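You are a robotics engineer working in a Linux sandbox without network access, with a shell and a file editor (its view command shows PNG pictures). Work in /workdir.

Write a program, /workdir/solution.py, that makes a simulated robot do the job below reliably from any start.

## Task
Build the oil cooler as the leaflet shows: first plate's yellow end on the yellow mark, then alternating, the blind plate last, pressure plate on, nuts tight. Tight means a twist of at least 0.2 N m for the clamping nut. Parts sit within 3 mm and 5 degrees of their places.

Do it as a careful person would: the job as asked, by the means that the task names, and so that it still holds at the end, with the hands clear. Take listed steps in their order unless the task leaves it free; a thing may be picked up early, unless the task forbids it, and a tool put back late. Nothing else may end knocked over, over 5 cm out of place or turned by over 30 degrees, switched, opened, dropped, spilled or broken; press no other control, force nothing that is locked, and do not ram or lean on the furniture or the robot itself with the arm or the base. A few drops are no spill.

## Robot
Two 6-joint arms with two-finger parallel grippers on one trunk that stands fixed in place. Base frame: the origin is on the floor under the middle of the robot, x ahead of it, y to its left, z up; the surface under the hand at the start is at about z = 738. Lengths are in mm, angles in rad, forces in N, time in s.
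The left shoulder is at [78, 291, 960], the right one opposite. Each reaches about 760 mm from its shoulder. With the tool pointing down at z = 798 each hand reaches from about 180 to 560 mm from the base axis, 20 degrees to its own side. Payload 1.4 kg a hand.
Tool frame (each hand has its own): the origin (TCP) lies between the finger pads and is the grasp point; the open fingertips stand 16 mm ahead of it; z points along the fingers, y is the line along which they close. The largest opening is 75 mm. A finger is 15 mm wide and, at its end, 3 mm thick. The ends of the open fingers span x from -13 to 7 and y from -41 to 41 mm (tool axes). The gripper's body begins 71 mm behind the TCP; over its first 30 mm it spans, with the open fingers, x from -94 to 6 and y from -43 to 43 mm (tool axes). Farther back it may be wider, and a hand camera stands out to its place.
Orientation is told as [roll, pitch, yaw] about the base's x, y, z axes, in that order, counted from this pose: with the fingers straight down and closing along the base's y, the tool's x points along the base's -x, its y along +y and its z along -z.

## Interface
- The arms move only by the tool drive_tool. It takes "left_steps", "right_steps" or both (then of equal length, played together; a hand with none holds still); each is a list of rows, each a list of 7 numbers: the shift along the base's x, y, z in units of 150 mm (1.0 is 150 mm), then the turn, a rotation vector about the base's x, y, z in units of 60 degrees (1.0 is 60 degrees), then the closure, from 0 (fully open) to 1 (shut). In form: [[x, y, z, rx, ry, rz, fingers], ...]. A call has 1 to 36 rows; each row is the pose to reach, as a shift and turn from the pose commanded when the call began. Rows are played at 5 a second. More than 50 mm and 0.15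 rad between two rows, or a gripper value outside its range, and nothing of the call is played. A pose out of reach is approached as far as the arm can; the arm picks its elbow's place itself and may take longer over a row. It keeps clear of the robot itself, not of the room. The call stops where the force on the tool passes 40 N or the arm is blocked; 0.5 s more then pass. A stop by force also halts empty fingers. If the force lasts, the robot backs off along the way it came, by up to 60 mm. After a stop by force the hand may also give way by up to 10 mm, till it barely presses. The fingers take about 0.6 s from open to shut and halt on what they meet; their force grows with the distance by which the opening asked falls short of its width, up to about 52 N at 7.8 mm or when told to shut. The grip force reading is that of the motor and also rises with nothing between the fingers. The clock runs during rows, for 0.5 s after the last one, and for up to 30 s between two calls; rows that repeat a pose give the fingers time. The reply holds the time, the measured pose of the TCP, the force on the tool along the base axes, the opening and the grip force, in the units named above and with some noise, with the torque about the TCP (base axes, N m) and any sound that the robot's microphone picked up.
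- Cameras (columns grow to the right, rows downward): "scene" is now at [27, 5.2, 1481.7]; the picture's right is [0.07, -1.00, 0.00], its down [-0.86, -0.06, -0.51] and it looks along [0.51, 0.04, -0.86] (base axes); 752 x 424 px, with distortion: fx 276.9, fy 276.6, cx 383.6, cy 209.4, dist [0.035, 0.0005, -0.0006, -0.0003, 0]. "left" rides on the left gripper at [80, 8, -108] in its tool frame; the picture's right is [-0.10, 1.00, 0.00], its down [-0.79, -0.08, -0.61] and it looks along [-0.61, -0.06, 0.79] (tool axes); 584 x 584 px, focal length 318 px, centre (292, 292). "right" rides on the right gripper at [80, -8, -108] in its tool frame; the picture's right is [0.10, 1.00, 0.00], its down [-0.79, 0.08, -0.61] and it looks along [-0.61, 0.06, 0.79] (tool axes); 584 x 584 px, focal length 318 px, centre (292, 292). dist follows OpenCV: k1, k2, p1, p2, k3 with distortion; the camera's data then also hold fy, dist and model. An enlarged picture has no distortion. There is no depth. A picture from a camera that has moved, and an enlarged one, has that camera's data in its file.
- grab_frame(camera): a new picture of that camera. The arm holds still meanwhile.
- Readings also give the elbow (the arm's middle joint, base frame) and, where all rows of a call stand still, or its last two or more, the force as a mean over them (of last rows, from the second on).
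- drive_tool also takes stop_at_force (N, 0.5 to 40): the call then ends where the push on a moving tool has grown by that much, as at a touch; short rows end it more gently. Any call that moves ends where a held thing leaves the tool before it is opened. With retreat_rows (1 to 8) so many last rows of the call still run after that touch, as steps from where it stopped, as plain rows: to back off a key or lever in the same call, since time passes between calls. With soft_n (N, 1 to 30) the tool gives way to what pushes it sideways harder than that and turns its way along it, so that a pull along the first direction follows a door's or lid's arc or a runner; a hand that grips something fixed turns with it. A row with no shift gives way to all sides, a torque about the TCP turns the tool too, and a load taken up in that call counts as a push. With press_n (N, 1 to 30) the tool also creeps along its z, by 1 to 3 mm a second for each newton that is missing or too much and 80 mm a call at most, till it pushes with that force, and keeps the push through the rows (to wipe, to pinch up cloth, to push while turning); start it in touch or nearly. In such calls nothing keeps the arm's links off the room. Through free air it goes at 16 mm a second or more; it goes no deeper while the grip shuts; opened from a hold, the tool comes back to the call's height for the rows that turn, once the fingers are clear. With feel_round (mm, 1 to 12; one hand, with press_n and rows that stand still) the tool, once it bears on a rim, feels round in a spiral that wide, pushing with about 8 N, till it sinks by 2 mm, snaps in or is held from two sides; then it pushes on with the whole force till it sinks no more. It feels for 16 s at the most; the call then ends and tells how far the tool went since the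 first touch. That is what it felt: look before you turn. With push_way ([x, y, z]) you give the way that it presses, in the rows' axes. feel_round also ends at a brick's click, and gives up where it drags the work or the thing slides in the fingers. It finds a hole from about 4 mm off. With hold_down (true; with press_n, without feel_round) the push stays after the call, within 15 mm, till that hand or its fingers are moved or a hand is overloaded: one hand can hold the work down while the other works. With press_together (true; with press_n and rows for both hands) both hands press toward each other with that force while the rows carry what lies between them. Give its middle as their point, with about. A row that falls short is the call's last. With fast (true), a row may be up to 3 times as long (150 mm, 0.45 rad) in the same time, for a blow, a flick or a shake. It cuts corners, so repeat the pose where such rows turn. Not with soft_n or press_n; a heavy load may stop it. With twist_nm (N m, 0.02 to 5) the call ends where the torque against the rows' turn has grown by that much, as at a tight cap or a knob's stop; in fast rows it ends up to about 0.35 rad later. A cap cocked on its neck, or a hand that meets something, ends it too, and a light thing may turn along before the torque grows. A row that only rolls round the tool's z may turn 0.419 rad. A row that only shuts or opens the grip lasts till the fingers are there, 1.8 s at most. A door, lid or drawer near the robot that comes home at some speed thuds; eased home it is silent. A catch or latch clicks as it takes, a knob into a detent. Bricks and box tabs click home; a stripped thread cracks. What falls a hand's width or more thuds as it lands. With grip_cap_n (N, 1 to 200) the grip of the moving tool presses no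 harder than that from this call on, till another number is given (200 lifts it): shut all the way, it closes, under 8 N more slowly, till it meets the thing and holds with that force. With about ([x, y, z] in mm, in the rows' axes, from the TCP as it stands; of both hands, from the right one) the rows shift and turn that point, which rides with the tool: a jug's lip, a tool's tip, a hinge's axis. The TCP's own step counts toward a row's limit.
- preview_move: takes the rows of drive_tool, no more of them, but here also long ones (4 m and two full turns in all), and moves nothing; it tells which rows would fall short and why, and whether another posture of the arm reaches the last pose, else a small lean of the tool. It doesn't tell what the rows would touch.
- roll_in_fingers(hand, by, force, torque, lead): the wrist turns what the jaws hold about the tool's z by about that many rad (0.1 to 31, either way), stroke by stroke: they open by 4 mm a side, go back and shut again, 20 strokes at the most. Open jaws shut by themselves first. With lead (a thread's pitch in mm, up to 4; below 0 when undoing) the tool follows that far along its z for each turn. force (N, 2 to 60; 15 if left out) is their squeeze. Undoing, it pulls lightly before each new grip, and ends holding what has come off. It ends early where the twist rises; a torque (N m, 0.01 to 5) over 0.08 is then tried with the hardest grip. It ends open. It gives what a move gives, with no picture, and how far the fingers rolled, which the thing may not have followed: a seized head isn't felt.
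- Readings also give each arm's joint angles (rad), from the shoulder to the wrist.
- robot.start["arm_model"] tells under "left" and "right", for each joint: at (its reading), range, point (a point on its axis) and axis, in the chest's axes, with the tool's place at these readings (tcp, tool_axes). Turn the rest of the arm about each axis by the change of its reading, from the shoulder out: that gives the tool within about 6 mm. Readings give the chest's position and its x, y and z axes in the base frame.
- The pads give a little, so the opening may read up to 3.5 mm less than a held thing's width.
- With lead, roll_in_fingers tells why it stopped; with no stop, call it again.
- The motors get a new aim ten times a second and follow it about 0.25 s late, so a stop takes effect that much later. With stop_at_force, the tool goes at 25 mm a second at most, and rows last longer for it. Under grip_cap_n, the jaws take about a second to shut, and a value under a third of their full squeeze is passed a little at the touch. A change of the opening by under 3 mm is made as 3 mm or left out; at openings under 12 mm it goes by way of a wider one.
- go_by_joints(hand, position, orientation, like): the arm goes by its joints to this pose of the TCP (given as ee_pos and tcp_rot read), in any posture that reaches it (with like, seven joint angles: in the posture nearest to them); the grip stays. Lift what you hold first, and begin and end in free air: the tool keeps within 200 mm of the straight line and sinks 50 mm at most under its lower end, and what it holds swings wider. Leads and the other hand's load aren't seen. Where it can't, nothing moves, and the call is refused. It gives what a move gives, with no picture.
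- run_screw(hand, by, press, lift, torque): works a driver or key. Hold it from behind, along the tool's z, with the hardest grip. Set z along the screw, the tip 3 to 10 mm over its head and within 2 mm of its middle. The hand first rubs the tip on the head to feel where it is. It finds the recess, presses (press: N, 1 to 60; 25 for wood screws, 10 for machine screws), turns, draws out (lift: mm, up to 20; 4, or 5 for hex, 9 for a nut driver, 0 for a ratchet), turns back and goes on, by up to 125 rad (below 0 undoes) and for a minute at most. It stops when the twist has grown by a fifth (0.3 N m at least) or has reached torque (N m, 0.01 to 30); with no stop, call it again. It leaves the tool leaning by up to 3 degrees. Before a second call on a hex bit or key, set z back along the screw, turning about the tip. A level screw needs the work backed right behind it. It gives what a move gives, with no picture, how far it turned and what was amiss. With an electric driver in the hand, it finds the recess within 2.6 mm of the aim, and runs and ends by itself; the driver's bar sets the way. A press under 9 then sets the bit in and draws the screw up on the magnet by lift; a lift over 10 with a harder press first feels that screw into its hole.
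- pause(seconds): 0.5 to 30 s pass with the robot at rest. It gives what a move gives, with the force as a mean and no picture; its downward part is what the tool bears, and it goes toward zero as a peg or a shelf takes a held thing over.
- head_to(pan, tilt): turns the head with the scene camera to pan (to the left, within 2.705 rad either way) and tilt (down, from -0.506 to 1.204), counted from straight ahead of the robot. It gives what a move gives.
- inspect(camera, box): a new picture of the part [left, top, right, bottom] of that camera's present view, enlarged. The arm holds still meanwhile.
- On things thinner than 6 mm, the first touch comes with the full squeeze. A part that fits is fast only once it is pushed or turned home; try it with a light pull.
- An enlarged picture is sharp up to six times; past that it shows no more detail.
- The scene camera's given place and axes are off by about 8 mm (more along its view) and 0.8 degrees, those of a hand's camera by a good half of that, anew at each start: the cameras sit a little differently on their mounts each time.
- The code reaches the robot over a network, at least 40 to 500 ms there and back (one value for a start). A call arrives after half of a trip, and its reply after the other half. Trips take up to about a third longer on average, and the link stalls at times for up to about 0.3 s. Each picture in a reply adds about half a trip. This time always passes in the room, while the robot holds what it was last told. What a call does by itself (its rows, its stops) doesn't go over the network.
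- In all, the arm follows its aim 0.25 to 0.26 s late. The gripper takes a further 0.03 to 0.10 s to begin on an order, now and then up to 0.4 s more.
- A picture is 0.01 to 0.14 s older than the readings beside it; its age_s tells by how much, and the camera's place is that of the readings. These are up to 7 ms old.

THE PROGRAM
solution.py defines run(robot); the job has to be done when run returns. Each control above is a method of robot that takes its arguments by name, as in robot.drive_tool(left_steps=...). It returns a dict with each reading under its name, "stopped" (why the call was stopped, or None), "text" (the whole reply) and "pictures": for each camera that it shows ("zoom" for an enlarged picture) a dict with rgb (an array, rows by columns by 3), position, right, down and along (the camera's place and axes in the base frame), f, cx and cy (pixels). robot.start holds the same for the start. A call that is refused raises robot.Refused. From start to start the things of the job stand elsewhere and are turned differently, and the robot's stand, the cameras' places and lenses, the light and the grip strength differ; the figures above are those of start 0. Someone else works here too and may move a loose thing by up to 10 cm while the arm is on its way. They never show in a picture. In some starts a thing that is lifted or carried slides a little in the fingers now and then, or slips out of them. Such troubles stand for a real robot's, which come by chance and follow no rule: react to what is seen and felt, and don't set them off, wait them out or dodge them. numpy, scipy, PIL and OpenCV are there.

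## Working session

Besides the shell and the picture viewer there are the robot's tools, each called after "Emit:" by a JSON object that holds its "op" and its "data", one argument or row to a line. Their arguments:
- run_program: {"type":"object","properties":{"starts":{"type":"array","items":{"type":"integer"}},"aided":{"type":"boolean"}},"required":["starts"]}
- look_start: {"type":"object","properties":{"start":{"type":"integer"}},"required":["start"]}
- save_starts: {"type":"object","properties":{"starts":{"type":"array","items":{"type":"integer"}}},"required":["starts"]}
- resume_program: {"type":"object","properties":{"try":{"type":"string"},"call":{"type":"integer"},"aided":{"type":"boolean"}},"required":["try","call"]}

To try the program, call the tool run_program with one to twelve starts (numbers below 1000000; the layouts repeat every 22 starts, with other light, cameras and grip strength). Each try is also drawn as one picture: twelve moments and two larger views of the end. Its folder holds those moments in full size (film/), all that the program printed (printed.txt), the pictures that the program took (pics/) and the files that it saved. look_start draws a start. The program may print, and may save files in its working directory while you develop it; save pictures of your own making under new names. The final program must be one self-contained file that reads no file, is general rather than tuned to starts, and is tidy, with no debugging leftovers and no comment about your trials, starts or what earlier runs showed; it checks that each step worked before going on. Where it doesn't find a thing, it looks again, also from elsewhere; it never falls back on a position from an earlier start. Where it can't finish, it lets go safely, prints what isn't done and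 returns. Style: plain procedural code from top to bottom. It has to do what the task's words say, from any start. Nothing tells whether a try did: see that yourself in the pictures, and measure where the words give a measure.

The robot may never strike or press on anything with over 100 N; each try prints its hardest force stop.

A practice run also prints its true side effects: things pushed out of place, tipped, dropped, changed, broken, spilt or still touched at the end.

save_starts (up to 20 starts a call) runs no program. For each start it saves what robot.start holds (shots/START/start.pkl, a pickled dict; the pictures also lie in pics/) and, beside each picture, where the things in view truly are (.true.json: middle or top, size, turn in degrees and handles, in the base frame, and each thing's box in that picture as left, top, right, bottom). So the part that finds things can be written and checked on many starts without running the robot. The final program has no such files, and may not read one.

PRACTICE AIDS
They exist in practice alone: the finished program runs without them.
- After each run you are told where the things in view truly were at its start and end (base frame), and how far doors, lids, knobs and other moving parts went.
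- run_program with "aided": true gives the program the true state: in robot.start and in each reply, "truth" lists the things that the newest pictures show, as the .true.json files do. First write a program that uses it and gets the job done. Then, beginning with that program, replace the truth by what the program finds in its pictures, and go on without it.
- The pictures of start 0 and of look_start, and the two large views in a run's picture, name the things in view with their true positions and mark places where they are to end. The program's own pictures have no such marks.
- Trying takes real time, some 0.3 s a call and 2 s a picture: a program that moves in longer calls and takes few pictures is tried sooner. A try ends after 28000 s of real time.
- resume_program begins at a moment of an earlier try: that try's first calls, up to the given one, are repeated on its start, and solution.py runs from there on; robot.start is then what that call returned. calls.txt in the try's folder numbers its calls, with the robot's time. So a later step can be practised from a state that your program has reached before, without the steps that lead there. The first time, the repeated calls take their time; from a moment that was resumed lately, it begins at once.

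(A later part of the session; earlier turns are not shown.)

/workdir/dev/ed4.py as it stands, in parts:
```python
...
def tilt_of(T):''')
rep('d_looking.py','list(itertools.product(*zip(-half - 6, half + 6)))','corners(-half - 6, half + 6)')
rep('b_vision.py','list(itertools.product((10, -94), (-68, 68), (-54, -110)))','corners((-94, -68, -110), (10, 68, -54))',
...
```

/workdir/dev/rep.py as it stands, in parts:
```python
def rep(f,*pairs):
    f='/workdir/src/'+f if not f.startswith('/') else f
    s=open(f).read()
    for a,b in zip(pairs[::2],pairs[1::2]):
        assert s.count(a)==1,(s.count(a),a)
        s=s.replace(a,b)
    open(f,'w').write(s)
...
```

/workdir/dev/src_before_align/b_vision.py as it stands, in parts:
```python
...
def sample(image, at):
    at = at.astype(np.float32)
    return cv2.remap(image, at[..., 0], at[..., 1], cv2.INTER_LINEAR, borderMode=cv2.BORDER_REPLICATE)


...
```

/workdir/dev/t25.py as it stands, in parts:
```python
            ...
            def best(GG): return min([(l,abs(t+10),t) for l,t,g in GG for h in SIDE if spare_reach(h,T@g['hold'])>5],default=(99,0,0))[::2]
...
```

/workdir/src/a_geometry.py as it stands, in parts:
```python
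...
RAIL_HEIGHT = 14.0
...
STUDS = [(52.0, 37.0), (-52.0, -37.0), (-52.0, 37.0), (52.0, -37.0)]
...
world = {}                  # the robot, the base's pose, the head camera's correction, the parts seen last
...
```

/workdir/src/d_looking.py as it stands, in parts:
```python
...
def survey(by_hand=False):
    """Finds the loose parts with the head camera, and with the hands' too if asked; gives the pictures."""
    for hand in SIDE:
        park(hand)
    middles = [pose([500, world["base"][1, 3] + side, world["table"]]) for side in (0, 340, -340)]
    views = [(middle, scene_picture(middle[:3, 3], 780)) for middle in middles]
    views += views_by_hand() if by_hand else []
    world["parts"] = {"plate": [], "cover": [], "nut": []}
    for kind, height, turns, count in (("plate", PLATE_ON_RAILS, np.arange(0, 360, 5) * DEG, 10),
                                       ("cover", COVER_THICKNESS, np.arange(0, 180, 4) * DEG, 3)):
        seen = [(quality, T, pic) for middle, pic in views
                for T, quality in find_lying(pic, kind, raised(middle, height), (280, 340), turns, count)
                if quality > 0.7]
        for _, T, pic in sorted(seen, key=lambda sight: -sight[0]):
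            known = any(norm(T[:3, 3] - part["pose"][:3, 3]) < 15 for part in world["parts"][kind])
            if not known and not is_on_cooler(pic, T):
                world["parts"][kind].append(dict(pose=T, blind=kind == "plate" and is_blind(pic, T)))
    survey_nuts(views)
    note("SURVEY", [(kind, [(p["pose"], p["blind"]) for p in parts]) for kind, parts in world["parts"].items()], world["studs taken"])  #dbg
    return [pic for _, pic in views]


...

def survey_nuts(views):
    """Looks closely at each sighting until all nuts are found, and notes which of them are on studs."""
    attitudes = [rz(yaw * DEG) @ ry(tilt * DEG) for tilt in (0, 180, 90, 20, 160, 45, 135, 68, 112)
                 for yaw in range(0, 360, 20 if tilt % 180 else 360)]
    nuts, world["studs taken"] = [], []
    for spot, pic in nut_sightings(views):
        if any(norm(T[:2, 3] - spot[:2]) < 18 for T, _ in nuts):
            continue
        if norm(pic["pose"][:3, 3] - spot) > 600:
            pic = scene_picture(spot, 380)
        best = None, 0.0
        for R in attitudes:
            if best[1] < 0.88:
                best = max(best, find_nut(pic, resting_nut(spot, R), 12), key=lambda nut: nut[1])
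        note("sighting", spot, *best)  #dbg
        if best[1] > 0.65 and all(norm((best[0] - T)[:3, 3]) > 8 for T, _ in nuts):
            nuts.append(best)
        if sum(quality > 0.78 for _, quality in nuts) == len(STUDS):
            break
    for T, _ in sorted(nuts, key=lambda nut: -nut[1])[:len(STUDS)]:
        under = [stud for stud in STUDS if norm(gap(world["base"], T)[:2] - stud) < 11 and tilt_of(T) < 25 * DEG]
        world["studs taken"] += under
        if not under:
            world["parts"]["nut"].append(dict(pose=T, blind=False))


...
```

```bash
cd /workdir && cat src/e_planning.py src/f_handling.py
```

```text
# ---------------------------------------------------------------- choosing grips

OUT_OF_REACH = 1000.0       # the least that a pose costs which the arm cannot take
FAILURE = 25.0              # what a grip costs more for each time that it has failed


def cheapest(ways, is_possible):
    """Of ways that begin with their cost, the cheapest one within reach that is possible, or None."""
    return next((way for way in sorted(ways, key=lambda way: way[0])
                 if way[0] < OUT_OF_REACH and is_possible(*way[1:])), None)


def block(T, low, high):
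    """An obstacle: a box between two corners in the frame T."""
    return inv(T @ pose(np.add(low, high) / 2)), np.subtract(high, low) / 2


def obstacles(without=None):
    """The cooler as far as it is built, and the loose parts."""
    base = world["base"]
    blocks = [block(base, (-115, -55, -BASE_HEIGHT), (115, 55, -44)), block(base, (-110, -50, -44), (110, 50, 0))]
    blocks += [block(base, (x - 4, y - 4, 0), (x + 4, y + 4, PIN_HEIGHT)) for x, y in PINS]
    blocks += [block(base, (x - 4, y - 4, 0), (x + 4, y + 4, STUD_HEIGHT)) for x, y in STUDS]
    placed = [(kind, part["pose"]) for kind, parts in world["parts"].items() for part in parts if part is not without]
    if world["top"]:
        placed.append((world["top"][0], base @ world["top"][1]))
    return blocks + [block(T, *box) for kind, T in placed for box in BODIES[kind]]


@functools.cache
def hand_points(hand, opening):
    """Points on the fingers, the gripper's body, the wrist and the camera, in the tool's frame."""
    points = []
    for up in np.arange(0, 80, 5.0):
        back = np.interp(up, [0, 6, 26, 41, 51, 66], [-4, -11, -28, -43, -54, -94])
        thick = np.interp(up, [0, 26, 63], [2, 7, 25])
        points += [(x, s * (opening / 2 + y), TIP - up) for x in np.linspace(back, 6, 2 + int((6 - back) / 8))
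                   for y in np.linspace(0, thick, 2 + int(thick / 10)) for s in (1, -1)]
    points += itertools.product(np.linspace(-94, 6, 11), np.linspace(-50, 50, 11), (-65, -90))
    points += [(-44 + 38 * np.cos(a), 38 * np.sin(a), z) for a in np.arange(0, 6.2, 0.39) for z in range(-260, -90, 20)]
    points += itertools.product(range(9, 100, 10), 8 * SIDE[hand] + np.array([-13, 0, 13]), (-103, -129))
    return np.array(points, float)


def clearance(points, blocks):
    beyond = [np.abs(apply(T, points)) - half for T, half in blocks]
    return min((norm(np.maximum(d, 0), axis=1) + np.minimum(d.max(1), 0)).min() for d in beyond)


def make_grip(spot, yaw, tilt, lean, width, slack, cost, final):
    """A way to hold a part: the tool's pose in the part's frame, with the higher fingertip at the spot's depth.

    A final grip leaves free what has to go onto the cooler; the others only serve to bring a part nearer."""
    upright = rz(yaw * DEG) @ rx(lean * DEG)
    R, opening = upright @ facing(0, tilt * DEG), width + slack
    tips = np.array(spot, float) - upright[:, 2] * opening / 2 * abs(np.tan(lean * DEG))
    lowest = tips[2] - np.abs(R[2, :2]) @ [5, opening / 2 + 2]
    tips += upright[:, 2] * max(0, 0.5 - PLATE_ON_RAILS - lowest)
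    return dict(hold=pose(tips - R @ [1, 0, TIP], R), up=upright[:, 2], width=width * np.cos(lean * DEG),
                opening=opening, lean=abs(lean), cost=cost, final=final)


GRIPS = {
    "plate": [make_grip((0, 0, -5), yaw, tilt, lean, 58, 12, abs(tilt + 20) / 10 + abs(lean), tilt < -8)
              for yaw in (0, 180) for tilt in (-31, -26, -20, -14, 0, 15) for lean in (0, 5, -5)]
    + [make_grip((x, 0, -2.5), yaw, tilt, 0, 58, 12, 30 + abs(tilt) / 10 + abs(x) / 10, False)
       for x in (0, 25, -25) for yaw in (0, 180) for tilt in (-30, -15, 0, 15, 25)]
    + [make_grip((end * 91.7, y, -6), 90 - 90 * end, tilt, lean, 23.6, 7,
                 10 + abs(tilt + 10) / 10 + lean ** 2 / 20, False)
       for end in (1, -1) for y in (17.2, -17.2) for tilt in range(-20, 31, 10) for lean in range(-22, 23, 2)],
    "cover": [make_grip((0, 0, 9), yaw, tilt, 0, 14, 24, abs(tilt + 20) / 10, True)
              for yaw in (0, 180) for tilt in range(-45, 1, 5)]
    + [make_grip((0, 0, 9), yaw, tilt, 0, 40, 18, 10 + abs(tilt + 10) / 10, True)
       for yaw in (90, 270) for tilt in range(-40, 1, 10)],
    "nut": [make_grip((0, 0, -9), yaw, tilt, 0, 26, 14, abs(tilt + 15) / 5, True)
            for yaw in range(0, 360, 15) for tilt in (0, -8, -15, -22, -28, -34, -40)]}


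def strain(hand, T):
    """What working at a pose costs: the arm is the less exact, the more it is stretched."""
    spare = spare_reach(hand, T)
    return OUT_OF_REACH - 10 * spare if spare < 0 else 8 * np.exp(-spare / 10)


def taking(hand, grip, T):
    """What it costs to take a part at T; a grip counts the more, the more often it has failed there."""
    tool = T @ grip["hold"]
    return strain(hand, tool) + FAILURE * sum(norm((tool - failed)[:3, 3]) < 12 for failed in arms[hand]["failed"])


def is_clear(hand, grip, T, blocks, margin=4.0):
    """Whether the hand can come down on a part at T without touching anything else."""
    points = apply(T @ grip["hold"], hand_points(hand, grip["opening"]))
    corner, wide, tight = world["clutter"]
    floor = world["table"] + sample(wide if margin > 0 else tight, (points[None, :, :2] - corner) / 2)[0]
    return (np.all(points[:, 2] > floor + margin - 6)
            and all(clearance(points + height * T[:3, :3] @ grip["up"], blocks) > margin for height in (0, 25)))


def has_room(kind, T, blocks, margin=8.0):
    (left, near, bottom), (right, far, _) = BODIES[kind][0]
    underside = list(itertools.product(np.linspace(left, right, 20), np.linspace(near, far, 5), (bottom,)))
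    return clearance(apply(T, underside), blocks) > margin


def low_way(hand, grip, hold, A, B, blocks):
    """The tool's path that takes a plate from A to B without lifting it further, or None if things are in its way.

    It runs straight, or with a bend around the cooler's end."""
    base, bends = world["base"], [raised(A, max(0, (B - A)[2, 3]))]
    (_, y, z), (x, _, _) = apply(inv(base), [bends[0][:3, 3], B[:3, 3]])
    bends += [pose(apply(base, [x + wider * np.sign(x), y + farther * np.sign(y), z]), rz(turn * DEG) @ A[:3, :3])
              for farther in (0, 10) for turn in (0, 8, -8) for wider in (30, 55, 10)]
    for bend in bends if norm(gap(A, B)[3:]) < 1 else ():
        path = [within_reach(hand, T @ hold) for T in between(A, bend, 22) + between(bend, B, 22)]
        if all(has_room("plate", T, blocks, 6) and is_clear(hand, grip, T, blocks) for T in path @ inv(hold)):
            return path
    return None


def over_seat(base, seat, height, roll=0.0):
    """A part's pose at a height over the base and above its seat, rolled about the base's long axis."""
    return base @ pose([*seat[:2, 3], height], rx(roll) @ seat[:3, :3])


def seating(hand, kind, hold, seats, height=None):
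    """The cheapest way to bring a held part onto one of its seats: cost, seat, and the roll that the reach asks for."""
    most, height = {"plate": 8, "cover": 2, "nut": 0}[kind], height or ON_TIPS[kind] + 8
    ways = [(strain(hand, over_seat(world["base"], seat, height, roll * DEG) @ hold) + 0.6 * abs(roll),
             seat, roll * DEG) for seat in seats for roll in range(-most, most + 1)]
    return min(ways, key=lambda way: way[0])


def plan(kind, parts, seats, margin):
    """The next move toward getting one of the parts onto a seat: part, hand, grip, and a place to put it down first
    if no hand can do it well in one go. None if there is no such move."""
    finals = [(grip["cost"] + seating(hand, kind, grip["hold"], seats)[0], hand, grip)
              for hand in SIDE for grip in GRIPS[kind] if grip["final"]]
    others = [(grip["cost"] + FAILURE, hand, grip) for hand in SIDE for grip in GRIPS[kind] if not grip["lean"]]

    def best_grip(T, blocks, choice):
        grips = [(cost + taking(hand, grip, T), hand, grip) for cost, hand, grip in choice if cost < OUT_OF_REACH]
        return cheapest(grips, lambda hand, grip: is_clear(hand, grip, T, blocks, margin))

    def is_possible(part, hand, grip, rest):
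        return rest is None or all(is_clear(hand, grip, T, obstacles(part), margin) for T in (part["pose"], rest))

    ways = [(way[0] + norm((world["base"] - part["pose"])[:3, 3]) / 30, part, *way[1:], None) for part in parts
            if (way := best_grip(part["pose"], obstacles(part), finals))]
    for part in parts if all(way[0] > 2 * FAILURE for way in ways) else ():
        blocks = obstacles(part)
        rests = [(way[0] + norm((T - part["pose"])[:3, 3]) / 50, norm(gap(part["pose"], T)[3:]), T)
                 for T in free_rests(kind, blocks) if (way := best_grip(T, blocks, finals + others))]
        for hand, grip in itertools.product(SIDE, GRIPS[kind]):
            first = grip["cost"] + taking(hand, grip, part["pose"])
            if first < OUT_OF_REACH:
                ways += [(first + turn * (1 + grip["lean"] ** 2 / 10) + strain(hand, T @ grip["hold"]) + then,
                          part, hand, grip, T) for then, turn, T in rests]
    way = cheapest(ways, is_possible)
    return way and way[1:]


def plan_righting(nuts, margin):
    """A move that tips a fallen nut toward upright, or at least brings it to where a hand can do so; or None."""
    yaws, tilts, ways = np.arange(0, 360, 15) * DEG, np.arange(-42, 31, 12) * DEG, []

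    def around(nut, yaw, tilt):
        R = facing(yaw, tilt)
        return pose(apply(nut, [0, 0, -KNURL_HEIGHT / 2]) - R @ [1, 0, TIP - 2], R)

    def grip_on(nut, yaw, tilt):
        return dict(hold=inv(nut) @ around(nut, yaw, tilt), up=nut[2, :3], width=26, opening=40, final=False)

    def tipping_place(hand, T, blocks):
        ends = tilts[[0, -1]]
        places = [(sum(strain(hand, around(rest, yaw, end)) for end in ends) + norm((rest - T)[:3, 3]) / 100, rest, yaw)
                  for rest in world["rests"]["nut"] if has_room("nut", rest, blocks) for yaw in yaws]
        return cheapest(places, lambda rest, yaw: all(
            is_clear(hand, grip_on(rest, yaw, end), rest, blocks, margin + 3) for end in ends))

    for nut, hand in itertools.product(nuts, SIDE):
        T = nut["pose"]
        across = yaws if abs(T[2, 2]) > 0.99 else np.arctan2(T[1, 2], T[0, 2]) + np.array([0, np.pi])
        place = tipping_place(hand, T, obstacles(nut))
        for yaw, tilt, end in itertools.product(across, tilts, tilts) if place else ():
            grip = grip_on(T, yaw, tilt)
            rest = resting_nut(apply(place[1], [0, 0, -NUT_HEIGHT]), facing(place[2], end) @ grip["hold"][:3, :3].T)
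            quarters = np.searchsorted([33, 112], tilt_of(rest) / DEG)       # of a turn, that it will settle at
            cost = place[0] + taking(hand, grip, T) + 100 * quarters + abs(tilt_of(rest) / DEG - 90 * quarters)
            ways.append((cost, nut, hand, grip, rest))
    way = cheapest(ways, lambda nut, hand, grip, _: is_clear(hand, grip, nut["pose"], obstacles(nut), margin))
    return way and way[1:]


def next_move(kind, parts, seats):
    for margin in (4.0, 1.0, 0.0):
        way = plan(kind, parts, seats, margin) or (kind == "nut" and plan_righting(parts, margin))
        if way:
            return way
    raise Missing(f"no {kind} was found that a hand can get at")


def free_rests(kind, blocks):
    """Poses where a part can be put down for a while: places that other parts have left."""
    return [T @ pose(R=rz(turn)) for T in world["rests"][kind] if has_room(kind, T, blocks)
            for turn in np.arange(0, 360, 45 if kind == "nut" else 180) * DEG]


# ---------------------------------------------------------------- handling the parts

def look_at_lying(hand, kind, T, radius):
    """The lying part near T as this hand's camera sees it."""
    pic, best = hand_picture(hand), (None, 0.6)
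    for around in [raised(T, height) for height in (0, 6, -6)]:
        if best[1] < 0.8:
            found = [find_nut(pic, around, radius)] if kind == "nut" else find_lying(
                pic, kind, around, (radius, radius), np.arange(-9, 10, 3) * DEG, 2)
            best = max([best] + found, key=lambda part: part[1])
    note("lying", kind, best[0] is not None and gap(T, best[0]) * [1, 1, 1, 57, 57, 57], best[1])  #dbg
    if best[0] is None:
        raise Trouble(f"the {kind} is not where it was")
    return best[0]


def look_at_nut(hand, T):
    """The pose of a nut near T, from its bore in an enlarged picture, and the quality of the fit."""
    camera = dict(arms[hand]["view"], pose=tool_pose(hand) @ arms[hand]["mount"])
    pic = hand_picture(hand, zoom_box(camera, T[:3, 3], 56))
    guesses = search_bores(pic, T, (14, 14), 2) + [raised(T, height) for height in (0, 2, -2, 4, -4)]
    return best_fit(pic, SHAPES["bore"], guesses, (5, 5, 5, 0.1, 0.1, 0.001))


def look_at_held(hand, kind, pic=None):
    """Measures how the part sits in the fingers; tells by how many mm its rim has moved there."""
    arm, tool = arms[hand], tool_pose(hand)
    if arm["opening"] < arm["grip"]["width"] - 5:
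        raise Trouble(f"the {kind} has left the fingers")
    if kind == "nut" and not arm["grip"]["final"]:
        return 0.0
    if kind == "nut":
        T, quality = look_at_nut(hand, tool @ inv(arm["hold"]))
    else:
        pivot = pose([1, 0, TIP - 4])
        guesses = [tool @ pivot @ pose(shift, ry(turn * DEG)) @ inv(pivot) @ inv(arm["hold"])
                   for shift in ((0, 0, 0), (0, 0, 4), (7, 0, 0), (-7, 0, 0)) for turn in (0, 5, -5, 12, -12)]
        T, quality = best_fit(pic or hand_picture(hand), SHAPES[kind], guesses, (5, 5, 5, 0.1, 0.1, 0.1))
    hold = inv(T) @ tool_pose(hand)
    change = gap(inv(arm["hold"]), inv(hold))
    note("held", kind, change * [1, 1, 1, 57, 57, 57], quality, arm["opening"])  #dbg
    trace("held", kind=kind, T=T, cam=tool_pose(hand) @ arm["mount"], tool=tool, q=quality)  #dbg
    if quality < 0.6:
        raise Unseen(f"the {kind} is not seen in the fingers")
    arm["hold"] = hold
    return norm(change[:3]) + (13 if kind == "nut" else 90) * norm(change[3:])


def look_at_base(pic, near, top):
    """The base's pose as a camera finds it from where it is now: roughly with the top part's help, then without."""
    for hand, arm in arms.items():
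        if arm["grip"]:
            pic = mask_out(pic, tool_pose(hand) @ inv(arm["hold"]), corners(*BODIES[arm["taken"][0]][0]))
    slack, model = (8, 8, 6, 0.015, 0.015, 0.03), base_shape(top, False)
    shifts = sorted(itertools.product(range(-18, 19, 6), (-6, 0, 6), (0,)), key=norm)
    base, _ = best_fit(pic, base_shape(top), [pose(shift) @ near for shift in shifts], slack, (24, 16, 10, 6, 4))
    base, _ = fit(pic, model, base, slack, (8, 6, 4, 3, 2, 2))
    shifts = 2 * np.vstack([np.zeros(3), np.eye(3), -np.eye(3)])
    base, quality = best_fit(pic, model, [base @ pose(shift) for shift in shifts], slack, (6, 4, 3, 2, 2))
    note("base", gap(world["base"], base) * [1, 1, 1, 57, 57, 57], quality)  #dbg
    trace("base", T=base, cam=pic["pose"], near=near, top=top, taken=list(world["studs taken"]), q=quality)  #dbg
    if quality < 0.5:
        raise Unseen("the base is not seen in its place")
    return base


def home_in(hand, T, tool, look):
    """Takes the tool to its pose in the frame of a thing near T, and looks until it is there. Gives the thing's pose.

    What is found that way holds in that posture, however far the arm lies off its readings."""
    for _ in range(4):
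        settle(hand, within_reach(hand, T @ tool), (2, 3, 1))
        T = look(T)
        if miss(hand, T @ tool)[0] < 3.5:
            break
    return T


def sight_seat(hand, kind, grip, seats):
    """The base's pose as the empty hand sees it from where it will hold a part over its seat, hiding the base."""
    def look(near):
        return look_at_base(hand_picture(hand), near, world["top"])

    _, seat, roll = seating(hand, kind, grip["hold"], seats)
    tool = over_seat(pose(), seat, ON_TIPS[kind] + 5, roll) @ grip["hold"]
    travel(hand, within_reach(hand, raised(world["base"] @ tool, 40)), carry_height(kind))
    return home_in(hand, look(world["base"]), tool, look)


def pick(hand, kind, part, grip):
    arm, T = arms[hand], part["pose"]
    arm["failed"].append(T @ grip["hold"])      # taken back once the fingers have closed on the part

    def above(height):
        return T @ pose(height * grip["up"]) @ grip["hold"]

    def look(near, radius=12):
        seen = part["pose"] = look_at_lying(hand, kind, near, radius)
        if spare_reach(hand, seen @ grip["hold"]) < -3.5 or not is_clear(hand, grip, seen, obstacles(part), -2):
            note("MOVED", spare_reach(hand, seen @ grip["hold"]))  #dbg
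            raise Moved(f"the {kind} does not lie where this hand can take it")
        return seen

    travel(hand, within_reach(hand, stepped_back(above(45), 25 * grip["final"]), T[:3, 3]), carry_height(kind))
    T = look(T, 28)
    for _ in range(4):
        T = home_in(hand, T, inv(T) @ above(22), look)
        settle(hand, above(11), (1.2, 2.5, 0.7))
        follow(hand, [above(7), above(3), above(0)])
        for _ in range(2):
            if miss(hand, above(0))[1] > 1.5:
                follow(hand, [above(0)])
        note("down", miss(hand, above(0)), spare_reach(hand, above(0)))  #dbg
        if np.all(miss(hand, above(0))[:2] < 3):
            break
    else:
        raise Trouble(f"the fingers did not get down beside the {kind}")
    set_fingers(hand, 0)
    note("shut", arm["opening"], grip["width"])  #dbg
    if not -4 < arm["opening"] - grip["width"] < 2.5:
        raise Trouble(f"the fingers did not close on the {kind}")
    arm.update(grip=grip, hold=inv(T) @ tool_pose(hand), load=WEIGHTS[kind], taken=(kind, T))
    arm["failed"].pop()
    world["parts"][kind] = [other for other in world["parts"][kind] if other is not part]
    move(hand, within_reach(hand, raised(tool_pose(hand), 20)), 7)
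    look_at_held(hand, kind)


def stepped_back(tool, distance):
    """The tool's pose shifted level, toward its camera's side."""
    return pose(distance * unit(tool[:3, 0] * [1, 1, 0])) @ tool


def carry_height(kind):
    return world["base"][2, 3] + PIN_HEIGHT + (55 if kind == "cover" else 45)


def let_go(hand):
    arm = arms[hand]
    set_fingers(hand, arm["grip"]["opening"])
    arm.update(grip=None, load=0.0)


def rise(hand, height=None):
    """Draws the fingers out upward and lifts the hand to a height, or clear of the cooler's pins."""
    now = tool_pose(hand)
    lift = (height or carry_height("nut") - 12) - now[2, 3]
    if lift > 8:
        out = pose(min(lift, 24) * unit([0, 0, 1] - now[2, 1] * now[:3, 1])) @ now
        path = between(now, out, 8) + between(out, raised(out, max(0, lift - 24)), 15)
        follow(hand, [within_reach(hand, T, T[:3, 3]) for T in path])


def withdraw(hand):
    rise(hand)
    park(hand)


def make_ready(hand, opening):
    """Gives a hand the room to work; its fingers take this opening as it moves on."""
    withdraw(OTHER[hand])
    rise(hand)
    arms[hand]["closure"] = 1 - opening / 75


def cooler_picture():
    for hand in SIDE:
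        withdraw(hand)
    return scene_picture(world["base"][:3, 3] + [0, 0, 20], 380)


def put_down(hand, kind, T):
    """Carries the held part to T and leaves it there. A plate, which an ear holds less surely, is carried low."""
    arm = arms[hand]
    now = tool_pose(hand) @ inv(arm["hold"])
    path = kind == "plate" and low_way(hand, arm["grip"], arm["hold"], now, raised(T, 18), obstacles())
    note("low way", bool(path))  #dbg
    if path:
        follow(hand, path)
    else:
        travel(hand, within_reach(hand, raised(T, 30) @ arm["hold"]), carry_height(kind))
    with contextlib.suppress(Unseen):
        look_at_held(hand, kind)
    settle(hand, raised(T, 14) @ arm["hold"], (3, 5, 1))
    follow(hand, [raised(T, height) @ arm["hold"] for height in (8, 4, 1, -2)])
    let_go(hand)
    rise(hand, T[2, 3] + 45)


def stack_part(hand, base, kind, seats):
    """Lowers the held plate or cover along the pins onto the stack."""
    arm, on_tips = arms[hand], ON_TIPS[kind]
    _, seat, roll = seating(hand, kind, arm["hold"], seats)

    def tool_at(height):
        return pose([shift, 0, 0]) @ over_seat(base, seat, height, roll) @ arm["hold"]

    for shift in (0, 0, 3, -3):
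        travel(hand, within_reach(hand, tool_at(on_tips + 16)), carry_height(kind))
        look_at_held(hand, kind)
        settle(hand, tool_at(on_tips + 5), (0.9, 2.5, 0.5))
        note("hover", miss(hand, tool_at(on_tips + 5)), spare_reach(hand, tool_at(on_tips + 5)), roll / DEG, shift)  #dbg
        follow(hand, [tool_at(height) for height in on_tips - np.arange(0, 17, 4)])
        moved = look_at_held(hand, kind)
        note("on pins", moved, gap(over_seat(base, seat, on_tips - 16, roll), tool_pose(hand) @ inv(arm["hold"])) * [1, 1, 1, 57, 57, 57])  #dbg
        if moved < 5 and miss(hand, tool_at(on_tips - 16))[1] < 7:
            break
    else:
        raise Trouble(f"the {kind} does not go onto the pins")
    on_pins, roll = tool_at(on_tips - 16), seating(hand, kind, arm["hold"], [seat], seat[2, 3] + 8)[2]
    tips = apply(inv(base) @ tool_at(0), hand_points(hand, arm["grip"]["opening"]))[:, 2].min()
    lowest = seat[2, 3] + max(-3, -1 - tips)
    follow(hand, between(on_pins, tool_at(lowest), 7))
    note("low", lowest - seat[2, 3], miss(hand, tool_at(lowest)))  #dbg
    let_go(hand)
    rise(hand)
    move(hand, within_reach(hand, raised(stepped_back(tool_pose(hand), 70), 20)))
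    if not is_seated(hand_picture(hand), kind, seat):
        raise Trouble(f"the {kind} is not in its seat")


def is_seated(pic, kind, seat):
    """Whether the picture shows the plate or cover in its seat; if so, it is the cooler's new top."""
    try:
        base = look_at_base(pic, world["base"], (kind, seat))
    except Unseen:
        return False
    (T, quality), (_, turned) = [fit(pic, SHAPES[kind], base @ seat @ pose(R=rz(turn)), (5, 5, 5, 0.05, 0.05, 0.05),
                                     (8, 5, 3, 2, 2)) for turn in (0, np.pi)]
    off = gap(base @ seat, T)
    note("SEATED?", off * [1, 1, 1, 57, 57, 57], quality, turned, truth("plate", base[:3, 3] + [0, 0, 70]))  #dbg
    trace("seated", kind=kind, T=T, cam=pic["pose"], q=quality)  #dbg
    seated = (quality > max(0.6, turned if kind == "plate" else 0)
              and norm(off[:2]) < 3 and abs(off[2]) < 2.5 and norm(off[3:]) < 3 * DEG)
    if seated:
        world["top"] = kind, nudge(seat, off * [1, 1, 0, 0, 0, 1]) if kind == "plate" else seat
    return seated
```

```bash
cd /workdir && cat src/g_nuts.py src/h_job.py src/z_debug.py; cat dev/rep.py dev/w.py
```

```text
# ---------------------------------------------------------------- the nuts

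PITCH = 1.25
THREAD = 7.7                # how far a nut runs down its stud
NUT_OPENING = 40.0
SWEEP_STEP = 8 * DEG
TWIST = 0.3                 # N m: the 0.2 that make a nut tight, and the friction in the wrist


def nut_seat(stud, turn=0.0):
    return pose([*stud, COVER_TOP + NUT_HEIGHT], rz(turn))


def set_nut_on(hand, base, seats):
    """Lowers the held nut until the stud's tip has gone into it."""
    arm, on_tip = arms[hand], ON_TIPS["nut"]
    _, seat, _ = seating(hand, "nut", arm["hold"], seats)

    def tool_at(height):
        return over_seat(base, seat, height) @ arm["hold"]

    travel(hand, within_reach(hand, tool_at(on_tip + 12)), carry_height("nut"))
    for _ in range(8):
        look_at_held(hand, "nut")
        with contextlib.suppress(Unseen):
            base = look_at_base(hand_picture(hand), base, world["top"])
        nut = inv(base) @ tool_pose(hand) @ inv(arm["hold"])
        note("nut at", nut[:3, 3] - [*seat[:2, 3], on_tip], truth("nut", tool_pose(hand)[:3, 3]))  #dbg
        if nut[2, 3] < on_tip - 3 and norm((nut - seat)[:2, 3]) < 4:
            let_go(hand)
            return
        if nut[2, 3] < on_tip + 6:
            move(hand, raised(tool_pose(hand), on_tip + 8 - nut[2, 3]))
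        settle(hand, tool_at(on_tip + 4), (0.8, 2, 0.7))
        follow(hand, [tool_at(on_tip - depth) for depth in (0, 3, 6, 9)])
    raise Trouble("the nut does not go onto its stud")


def around_nut(stud, yaw, tilt):
    R = facing(yaw, tilt)
    return pose(apply(world["base"], [*stud, COVER_TOP + 9]) - R @ [1, 0, TIP], R)


def widest_sweep(stud):
    """The hand that can turn the nut on a stud the farthest in one stroke, and its poses along that stroke."""
    best = None, []
    for tilt, hand in itertools.product(np.arange(-14, -39, -4) * DEG, SIDE):
        poses = [around_nut(stud, yaw, tilt) for yaw in np.arange(np.pi, -np.pi, -SWEEP_STEP)]
        for reached, stretch in itertools.groupby(poses, lambda T: spare_reach(hand, T) > 18):
            sweep = list(stretch)
            if reached and len(sweep) > len(best[1]) + 1:
                best = hand, sweep
    if len(best[1]) < 4:
        raise Trouble("no hand can turn the nut")
    return best


def approach_nut(stud, height):
    """Brings the open fingers around the nut on a stud; gives the hand and its poses along a stroke."""
    hand, sweep = widest_sweep(stud)
    nut, over = raised(world["base"] @ nut_seat(stud), height), raised(sweep[len(sweep) // 2], height + 26)
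    make_ready(hand, NUT_OPENING)
    travel(hand, within_reach(hand, over), carry_height("nut"))
    seen = home_in(hand, nut, inv(nut) @ over, lambda near: look_at_lying(hand, "nut", near, 22))
    sweep = [pose((seen - nut)[:3, 3]) @ T for T in sweep]
    settle(hand, raised(sweep[len(sweep) // 2], height + 18), (2, 3, 1))
    move(hand, sweep[len(sweep) // 2], 8)
    return hand, sweep


def swing(hand, sweep, goal):
    """Turns the open fingers about the nut, to the pose of the sweep with this number."""
    nearest = int(np.argmin([norm(gap(T, tool_pose(hand))[3:]) for T in sweep]))
    if nearest != goal:
        follow(hand, sweep[goal:nearest:2 * np.sign(nearest - goal)][::-1], fast=True)
    settle(hand, sweep[goal], (2, 2.5, 1), 3)


def turn_nut(hand, sweep, stops):
    """One clockwise stroke by these poses of the sweep, cut short once the nut has resisted three times.

    Tells how far it went, and the twist at each stop."""
    arm, twists = arms[hand], []
    swing(hand, sweep, stops[0])
    set_fingers(hand, 0)
    if not 22.5 < arm["opening"] < 28.5:
        raise Trouble("the fingers did not close on the nut")
    start = heading(tool_pose(hand))
    try:
        for first, last in itertools.pairwise(stops):
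            follow(hand, sweep[first + 1:last + 1])
            twists.append(arm["torque"][2])
            if sum(twist > TWIST for twist in twists) == 3:
                break
    except Trouble as stop:
        if "left the tool" not in str(stop):        # which is how fingers that skid over the knurl are reported
            raise
    turned = (start - heading(tool_pose(hand)) + 1) % (2 * np.pi) - 1
    note("stroke", turned / DEG, np.array(twists), DBG["last"][hand + "_grasp_force"])  #dbg
    set_fingers(hand, NUT_OPENING)
    return turned, twists


def gap_under_nut(pic, stud):
    """How far the nut on a stud stands over the cover: where the line of sight to it meets the stud's axis."""
    seat = look_at_base(pic, world["base"], world["top"]) @ nut_seat(stud)
    T, quality = max((find_nut(pic, raised(seat, height), 3) for height in (0, 4, 8)), key=lambda nut: nut[1])
    eye, nut = apply(inv(seat), [pic["pose"][:3, 3], T[:3, 3]])
    sight = (nut - eye) / norm((nut - eye)[:2])
    on_axis = nut - sight * (nut[:2] @ sight[:2])
    note("GAP", on_axis, quality, truth("nut", seat[:3, 3]))  #dbg
    if quality < 0.6 or norm(on_axis[:2]) > 4:
        raise Trouble("the nut is not seen on its stud")
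    return on_axis[2]


def run_nut_down(stud):
    """Turns a nut down until it is about to touch the cover."""
    before = [np.inf] * 3
    while (height := gap_under_nut(cooler_picture(), stud)) > 1.5:
        if height > before[-3] - 0.5:
            raise Trouble("the nut does not run down its stud")
        before.append(height)
        hand, sweep = approach_nut(stud, height)
        to_go = min(height, THREAD) / PITCH * 2 * np.pi
        for _ in range(40):
            turned, twists = turn_nut(hand, sweep, (0, min(int(to_go / SWEEP_STEP), len(sweep) - 1)))
            to_go -= turned
            if max(twists, default=TWIST) > 0.8 * TWIST or to_go < 3 * SWEEP_STEP:
                break


def tighten_nut(stud):
    """Turns a nut until it keeps resisting; tells whether it was tight already."""
    (hand, sweep), twists = approach_nut(stud, 0), []
    for _ in range(20):
        twists += turn_nut(hand, sweep, range(max(0, len(sweep) // 2 - 7), len(sweep), 2)[:8])[1]
        if sum(twist > TWIST for twist in twists[-6:]) >= 3:
            return max(twists[:2]) > TWIST
    raise Trouble("the nut does not get tight")

# ---------------------------------------------------------------- the job

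def clear_hands():
    """Puts back what a hand still holds, and takes both hands away."""
    keep_readings(world["robot"].pause(seconds=0.5))
    for hand, arm in arms.items():
        if arm["grip"] and arm["opening"] > arm["grip"]["width"] - 5:
            with contextlib.suppress(Trouble):
                put_down(hand, *arm["taken"])
        arm.update(grip=None, load=0.0)
        if not is_parked(hand):
            set_fingers(hand, min(75, arm["opening"] + 10))
            withdraw(hand)


def persist(step, *arguments):
    """Does a step. After any trouble it frees the hands, looks over the table anew and tries again."""
    missing = False
    for attempt in range(10):
        try:
            if attempt:
                clear_hands()
                survey(by_hand=missing or attempt > 2)
            return step(*arguments, attempt)
        except Trouble as trouble:
            print(f"Looking again: {trouble}.")
            note("TROUBLE", trouble, truth(""))  #dbg
            missing = isinstance(trouble, Missing)
    raise Trouble("the step failed ten times")


def take(kind, blind, seats):
    """Gets a part into a hand that can bring it onto one of the seats; gives that hand and the base as it sees it."""
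    for _ in range(8):
        parts = [part for part in world["parts"][kind] if part["blind"] == blind]
        part, hand, grip, rest = next_move(kind, parts, seats)
        note("PLAN", kind, seats[0][:3, 3], part["pose"], hand, grip["hold"], rest if rest is not None else "")  #dbg
        make_ready(hand, grip["opening"])
        base = sight_seat(hand, kind, grip, seats) if rest is None else None
        try:
            pick(hand, kind, part, grip)
        except Moved:
            continue
        if rest is None:
            return hand, base
        put_down(hand, kind, rest)
        world["parts"][kind].append(dict(part, pose=rest))
        if kind == "nut":
            survey()
    raise Trouble(f"the {kind} did not come within reach")


def fit_plate(kind, blind, seats, attempt):
    if attempt:
        pic = cooler_picture()
        if any(is_seated(pic, kind, seat) for seat in seats):
            return
    stack_part(*take(kind, blind, seats), kind, seats)


def fit_nut(stud, attempt):
    seats = [nut_seat(stud, turn * DEG) for turn in range(0, 360, 15)]
    if stud not in world["studs taken"]:
        set_nut_on(*take("nut", False, seats), seats)
        world["studs taken"].append(stud)
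    run_nut_down(stud)


def tighten_nuts(attempt):
    """Goes round the nuts crosswise until all of them are found tight, since each of them eases the others."""
    for stud in STUDS if attempt else ():
        fit_nut(stud, attempt)
    if not any(all([tighten_nut(stud) for stud in STUDS]) for _ in range(4)):
        raise Trouble("the nuts do not stay tight")
    pic = cooler_picture()
    if max(gap_under_nut(pic, stud) for stud in STUDS) > 1.5:
        raise Trouble("a nut is not down on the pressure plate")


def get_ready():
    for hand in SIDE:
        park(hand)
    find_base()
    calibrate()
    map_clutter(survey())
    plates, covers = [[part["pose"] for part in world["parts"][kind]] for kind in ("plate", "cover")]
    spots = [(A + B)[:2, 3] / 2 for A, B in itertools.combinations(plates, 2) if norm((A - B)[:2, 3]) < 100]
    spots += [apply(T, [x, 0, 0])[:2] for T in covers for x in (-70, 0, 70)]
    world["rests"] = dict(plate=[raised(levelled(T), world["table"] + PLATE_ON_RAILS - T[2, 3]) for T in plates],
                          cover=covers, nut=[pose([*spot, world["table"] + NUT_HEIGHT]) for spot in spots])


def run(robot):
    begin(robot)
    steps = [("finding the parts", get_ready, ())]
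    for k in range(9):
        seat = pose([0, 0, (k + 0.5) * PLATE_STEP], rz(k * np.pi))
        steps.append((f"channel plate {k + 1}" if k < 8 else "the blind plate", persist, (fit_plate, "plate", k == 8, [seat])))
    seats = [pose([0, 0, COVER_TOP], rz(turn)) for turn in (0, np.pi)]
    steps.append(("the pressure plate", persist, (fit_plate, "cover", False, seats)))
    back_first = sorted(STUDS, key=lambda stud: stud[1])
    steps += [(f"nut {k + 1}", persist, (fit_nut, stud)) for k, stud in enumerate(back_first)]
    steps.append(("tightening the nuts", persist, (tighten_nuts,)))
    steps = steps[resumed(robot):]  #dbg
    try:
        while steps:
            _, step, arguments = steps[0]
            step(*arguments)
            del steps[0]
            checkpoint(16 - len(steps))  #dbg
    except (Trouble, robot.Refused) as trouble:
        print(f"Stopped: {trouble}. Not done: {', '.join(step[0] for step in steps)}.")
    try:
        clear_hands()
    except (Trouble, robot.Refused) as trouble:
        print(f"The hands could not be taken away: {trouble}.")
    fetch_picture("scene"); note("FINAL", truth("plate"), truth("nut"))  #dbg

# ---- development only
import pickle, time, traceback
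np.set_printoptions(suppress=True, linewidth=250, precision=2)
DBG = dict(calls=[], pics=[], trace=[], n=0, t0=time.time(), truth=None, last=None)
def fmt(a):
    if isinstance(a, (float, np.floating)): return "%.2f" % a
    if isinstance(a, np.ndarray) and a.shape == (4, 4): return str(np.r_[a[:3, 3], Rotation.from_matrix(a[:3, :3]).as_euler("xyz") / DEG])
    if isinstance(a, (list, tuple)): return "(" + ", ".join(fmt(b) for b in a) + ")"
    return str(a)
def note(*a):
    with open("notes.txt", "a") as f: print("[c%d p%d %ds]" % (DBG["n"], len(DBG["pics"]) - 1, time.time() - DBG["t0"]), *[fmt(b) for b in a], file=f)
def trace(tag, **k): DBG["trace"].append(dict(tag=tag, call=DBG["n"], pic=len(DBG["pics"]) - 1, **k))
def checkpoint(name, **k):
    pickle.dump(({a: b for a, b in world.items() if a != "robot"}, arms, k), open("state_%s.pkl" % name, "wb")); note("CHECKPOINT", name)
def restore(robot, path):
    w, a, k = pickle.load(open(path, "rb")); world.update(w, robot=robot); arms.update(a); return k
RESUME = None
_begin = begin
def begin(robot):
    if RESUME is None: _begin(robot)
def resumed(robot):
    if RESUME is None: return 0
    restore(robot, "/workdir/runs/%s/state_%d.pkl" % RESUME[:2]); DBG["n"] = RESUME[2]; return RESUME[1]
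def truth(name, near=None):
    t = [x for x in DBG["truth"] or [] if name in x["name"]]
    if near is not None and t: t = [min(t, key=lambda x: norm(np.array(x["centre"]) - near))]
    return [(x["centre"], x["yaw"], x["tilt"]) for x in t]
class Spy:
    def __init__(self, robot): self.r = robot; self.start = robot.start; self.Refused = robot.Refused
    def __getattr__(self, name):
        def call(**k):
            r = getattr(self.r, name)(**k); DBG["n"] += 1
            if r.get("truth"): DBG["truth"] = r["truth"]
            if "time_s" in r: DBG["last"] = r
            DBG["calls"].append((name, k, {a: b for a, b in r.items() if a != "pictures"}))
            if "sound" in r["text"] or "heard" in r["text"]: note("SOUND", [l for l in r["text"].split("\n") if "sound" in l or "heard" in l])
            for p in r.get("pictures", {}).values():
                DBG["pics"].append(dict(p, rgb=cv2.imencode(".jpg", p["rgb"][..., ::-1], [1, 96, cv2.IMWRITE_JPEG_SAMPLING_FACTOR, cv2.IMWRITE_JPEG_SAMPLING_FACTOR_444])[1], cam=k.get("camera"), call=DBG["n"], truth=r.get("truth"), opening={h: a.get("opening") for h, a in arms.items()}))
            return r
        return call
_run = run
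def run(robot):
    try: _run(Spy(robot))
    except Exception: note(traceback.format_exc()); print(traceback.format_exc()[-700:])
    note("END", DBG["last"] and DBG["last"]["time_s"])
    pickle.dump(dict(DBG, arms=arms, world={a: b for a, b in world.items() if a != "robot"}), open("dbg.pkl", "wb"))
def rep(f,*pairs):
    f='/workdir/src/'+f if not f.startswith('/') else f
    s=open(f).read()
    for a,b in zip(pairs[::2],pairs[1::2]):
        assert s.count(a)==1,(s.count(a),a)
        s=s.replace(a,b)
    open(f,'w').write(s)
def repdef(f,name,new):
    import re
    f='/workdir/src/'+f
    s=open(f).read()
    m=re.search(r'^def '+name+r'\(.*?(?=^\S|\Z)(?<=\n\n)',s,re.S|re.M);assert m,name
    old=m.group(0);tail=old[len(old.rstrip('\n')):]
    open(f,'w').write(s[:m.start()]+(new.strip('\n')+tail if new else '')+s[m.end():])
# loads the solution's modules into one namespace for offline tests
import glob,pickle,time,sys
for f in sorted(glob.glob('/workdir/src/[a-y]_*.py')): exec(compile(open(f).read(),f,'exec'))
from u import load,sheet
np.set_printoptions(suppress=True,linewidth=200,precision=2)
def note(*a,**k): pass
def draw(pic,model,T,im=None,k=1):
    im=cv2.resize(pic['rgb'],None,fx=k,fy=k,interpolation=cv2.INTER_CUBIC) if im is None else im
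    C=inv(pic['pose'])@T
    m=match(pic,model,C,2)
    if m:
      for u,f,w in zip(pixels(pic,apply(C,m[0])),m[2],m[3]):
        cv2.circle(im,tuple(int(x) for x in np.round(((u+.5)*k-.5)*4)),4,(0,255,0) if w>.5 and norm(u-f)<1 else (255,0,0),-1,cv2.LINE_AA,2)
    return im
def dbg(run):
    D=pickle.load(open(glob.glob('/workdir/runs/%s*/dbg.pkl'%run)[0] if 'start' not in run else '/workdir/runs/%s/dbg.pkl'%run,'rb'));return D
def rgb(D,i): return np.ascontiguousarray(cv2.imdecode(D['pics'][i]['rgb'],1)[...,::-1])
def trace(*a,**k): pass
def hpic(D,i):
    p=dict(D['pics'][i],rgb=rgb(D,i));h=p['cam']
    if h=='scene': return prepare(p,D['world']['scene']['pose'])
    arms.update(D['arms']);a=arms[h];a['play']=0;a['read']=camera_pose(p)@inv(a['given mount']);tool=tool_pose(h);a['opening']=p['opening'][h]
    return mask_gripper(prepare(p,tool@a['mount']),tool,p['opening'][h])
```

```bash
cd /workdir/dev && cat > ed6.py <<'EOF'
from rep import *
rep('d_looking.py',
'''    survey_nuts(views)
''','''    survey_nuts(views, by_hand)
''',
'''def survey_nuts(views):
    """Looks closely at each sighting until all nuts are found, and notes which of them are on studs."""
''','''def survey_nuts(views, thorough):
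    """Looks closely at the sightings, at all of them or until the nuts are found, and notes which nuts are on studs."""
''',
'''        if any(norm(T[:2, 3] - spot[:2]) < 18 for T, _ in nuts):
            continue
''','''        in_clutter = world["clutter"] and room_over(spot[None], False)[0] > RAIL_HEIGHT
        if in_clutter or any(norm(T[:2, 3] - spot[:2]) < 18 for T, _ in nuts):
            continue
''',
'''        if sum(quality > 0.78 for _, quality in nuts) == len(STUDS):
            break
    for T, _ in sorted(nuts, key=lambda nut: -nut[1])[:len(STUDS)]:
''','''            sure += best[1] > 0.78
        if sure == len(STUDS) and not thorough:
            break
    for T, _ in sorted(nuts, key=lambda nut: -nut[1])[:max(sure, len(STUDS))]:
''',
'''    nuts, world["studs taken"] = [], []
''','''    nuts, sure, world["studs taken"] = [], 0, []
''',
'''def begin(robot):
    world.update({"robot": robot, "top": None, "studs taken": []})
''','''def room_over(points, with_margin):
    """How high over the table a hand has to stay at these points."""
    corner, wide, tight = world["clutter"]
    return sample(wide if with_margin else tight, (points[None, :, :2] - corner) / 2)[0]


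def begin(robot):
    world.update({"robot": robot, "top": None, "studs taken": [], "clutter": None})
''')
rep('e_planning.py',
'''    corner, wide, tight = world["clutter"]
    floor = world["table"] + sample(wide if margin > 0 else tight, (points[None, :, :2] - corner) / 2)[0]
    return (np.all(points[:, 2] > floor + margin - 6)
''','''    return (np.all(points[:, 2] > world["table"] + room_over(points, margin > 0) + margin - 6)
''')
EOF
python ed6.py; ls ../runs | tail -12; ./n.sh 036_start15 1 10000 200 | grep -n "held plate" | sed -n 1,60p
```

```text
035_start40
035_start50
036_start11
036_start13
036_start15
036_start40
036_start50
036_start51
036_start54
036_start56
036_start63
036_start69
59:[c76 p42 235s] held plate [ 0.58 -2.11 1.48 0.19 -0.07 0.16] 0.87 56.80
60:[c78 p43 240s] held plate [ 0.06 0.01 0.05 0.03 -0.07 0.03] 0.88 56.80
62:[c81 p44 245s] held plate [ 0.03 -0. 0.06 0.04 0.03 -0.01] 0.83 56.80
75:[c99 p50 265s] held plate [-0.67 -0.53 0.53 0.02 0.19 -0.08] 0.88 56.80
76:[c101 p51 275s] held plate [-0. -0.02 -0.03 0.14 -0.03 0.04] 0.82 56.80
78:[c108 p52 283s] held plate [-0.01 0.02 0.01 -0.03 -0. 0. ] 0.85 56.80
91:[c127 p58 305s] held plate [ 0.74 0.01 0. 0.47 -0.03 0.09] 0.83 56.80
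92:[c129 p59 311s] held plate [ 0.09 0.02 0.14 0.27 -0.08 0. ] 0.85 56.80
94:[c134 p60 317s] held plate [ 0. -0. 0.05 0.04 -0.03 -0.02] 0.81 56.80
107:[c153 p66 343s] held plate [-0.03 0.6 -1.29 0.57 -0.11 0.05] 0.85 56.80
108:[c155 p67 351s] held plate [ 0.11 -0. 0.07 0.43 0.02 -0.03] 0.83 56.80
110:[c160 p68 357s] held plate [-0.07 -0. -0.06 -0.02 0.07 0.03] 0.84 56.80
123:[c180 p74 378s] held plate [-0.38 0.56 -0.04 0.16 0.05 -0.01] 0.87 57.20
124:[c182 p75 384s] held plate [-0.12 0. 0.1 -0.11 0.05 0.02] 0.83 57.20
126:[c188 p76 392s] held plate [-0.05 0.01 0.03 -0.08 0.05 0. ] 0.85 57.20
139:[c209 p82 415s] held plate [ 0.83 0.51 -0.27 0.67 -0.03 0.2 ] 0.82 57.00
160:[c238 p98 468s] held plate [ 0.42 1.72 -0.86 0.97 -0.08 0.08] 0.80 56.80
161:[c240 p99 478s] held plate [ 4.74 0.11 0.19 -0.93 1.58 0.23] 0.60 56.80
164:[c243 p100 489s] held plate [-0.1 0.03 0.04 -0.05 -0.02 0.55] 0.84 56.80
183:[c274 p116 546s] held plate [ 1.1 1.67 0.1 0.88 -0.02 0.23] 0.82 56.80
184:[c276 p117 555s] held plate [ 0.09 0.07 0.01 -0.15 0.05 -0.01] 0.84 56.80
186:[c281 p118 561s] held plate [-0.1 -0.02 -0. -0. -0.02 0.01] 0.82 56.80
199:[c302 p124 580s] held plate [-0.08 -2.45 -1.14 -0.07 0.14 0.3 ] 0.86 56.80
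200:[c304 p125 585s] held plate [-0.32 -0. -0.09 -0.27 0.06 0.5 ] 0.85 56.40
202:[c308 p126 590s] held plate [ 0.02 -0.01 -0.02 -0.13 -0.02 0.03] 0.84 56.60
218:[c337 p133 621s] held plate [ 0.57 -1.95 -0.06 -0.55 -0.23 0.21] 0.93 22.20
220:[c339 p134 624s] held plate [-0.25 0.05 0.06 0.11 -0.15 0.09] 0.88 22.20
228:[c361 p139 649s] held plate [-0.64 0.23 -0.67 0.05 0.15 0.06] 0.85 56.80
229:[c363 p140 659s] held plate [-0.01 0.04 -0.04 -0.23 -0.08 0.02] 0.84 56.80
231:[c373 p141 671s] held plate [-0.07 -0.02 0.07 0.15 0.06 0.01] 0.85 56.80
242:[c396 p145 692s] held plate [-0.66 -0.12 -0.94 0.04 -0.15 -0.14] 0.93 22.20
260:[c433 p157 739s] held plate [ 0.04 -0.37 -1.24 -0.03 -0.22 -0.28] 0.94 22.20
262:[c435 p158 747s] held plate [-0.02 0.12 0.16 -0.25 0.16 -0.07] 0.94 22.20
270:[c455 p163 768s] held plate [ 0.16 2.71 0.63 0.6 -0.08 0.1 ] 0.88 57.00
271:[c457 p164 773s] held plate [-0.01 -0.02 0.01 -0.07 0. 0.01] 0.88 57.00
273:[c463 p165 780s] held plate [ 0.03 0.02 0.05 0.01 -0.01 0.02] 0.83 57.00
```

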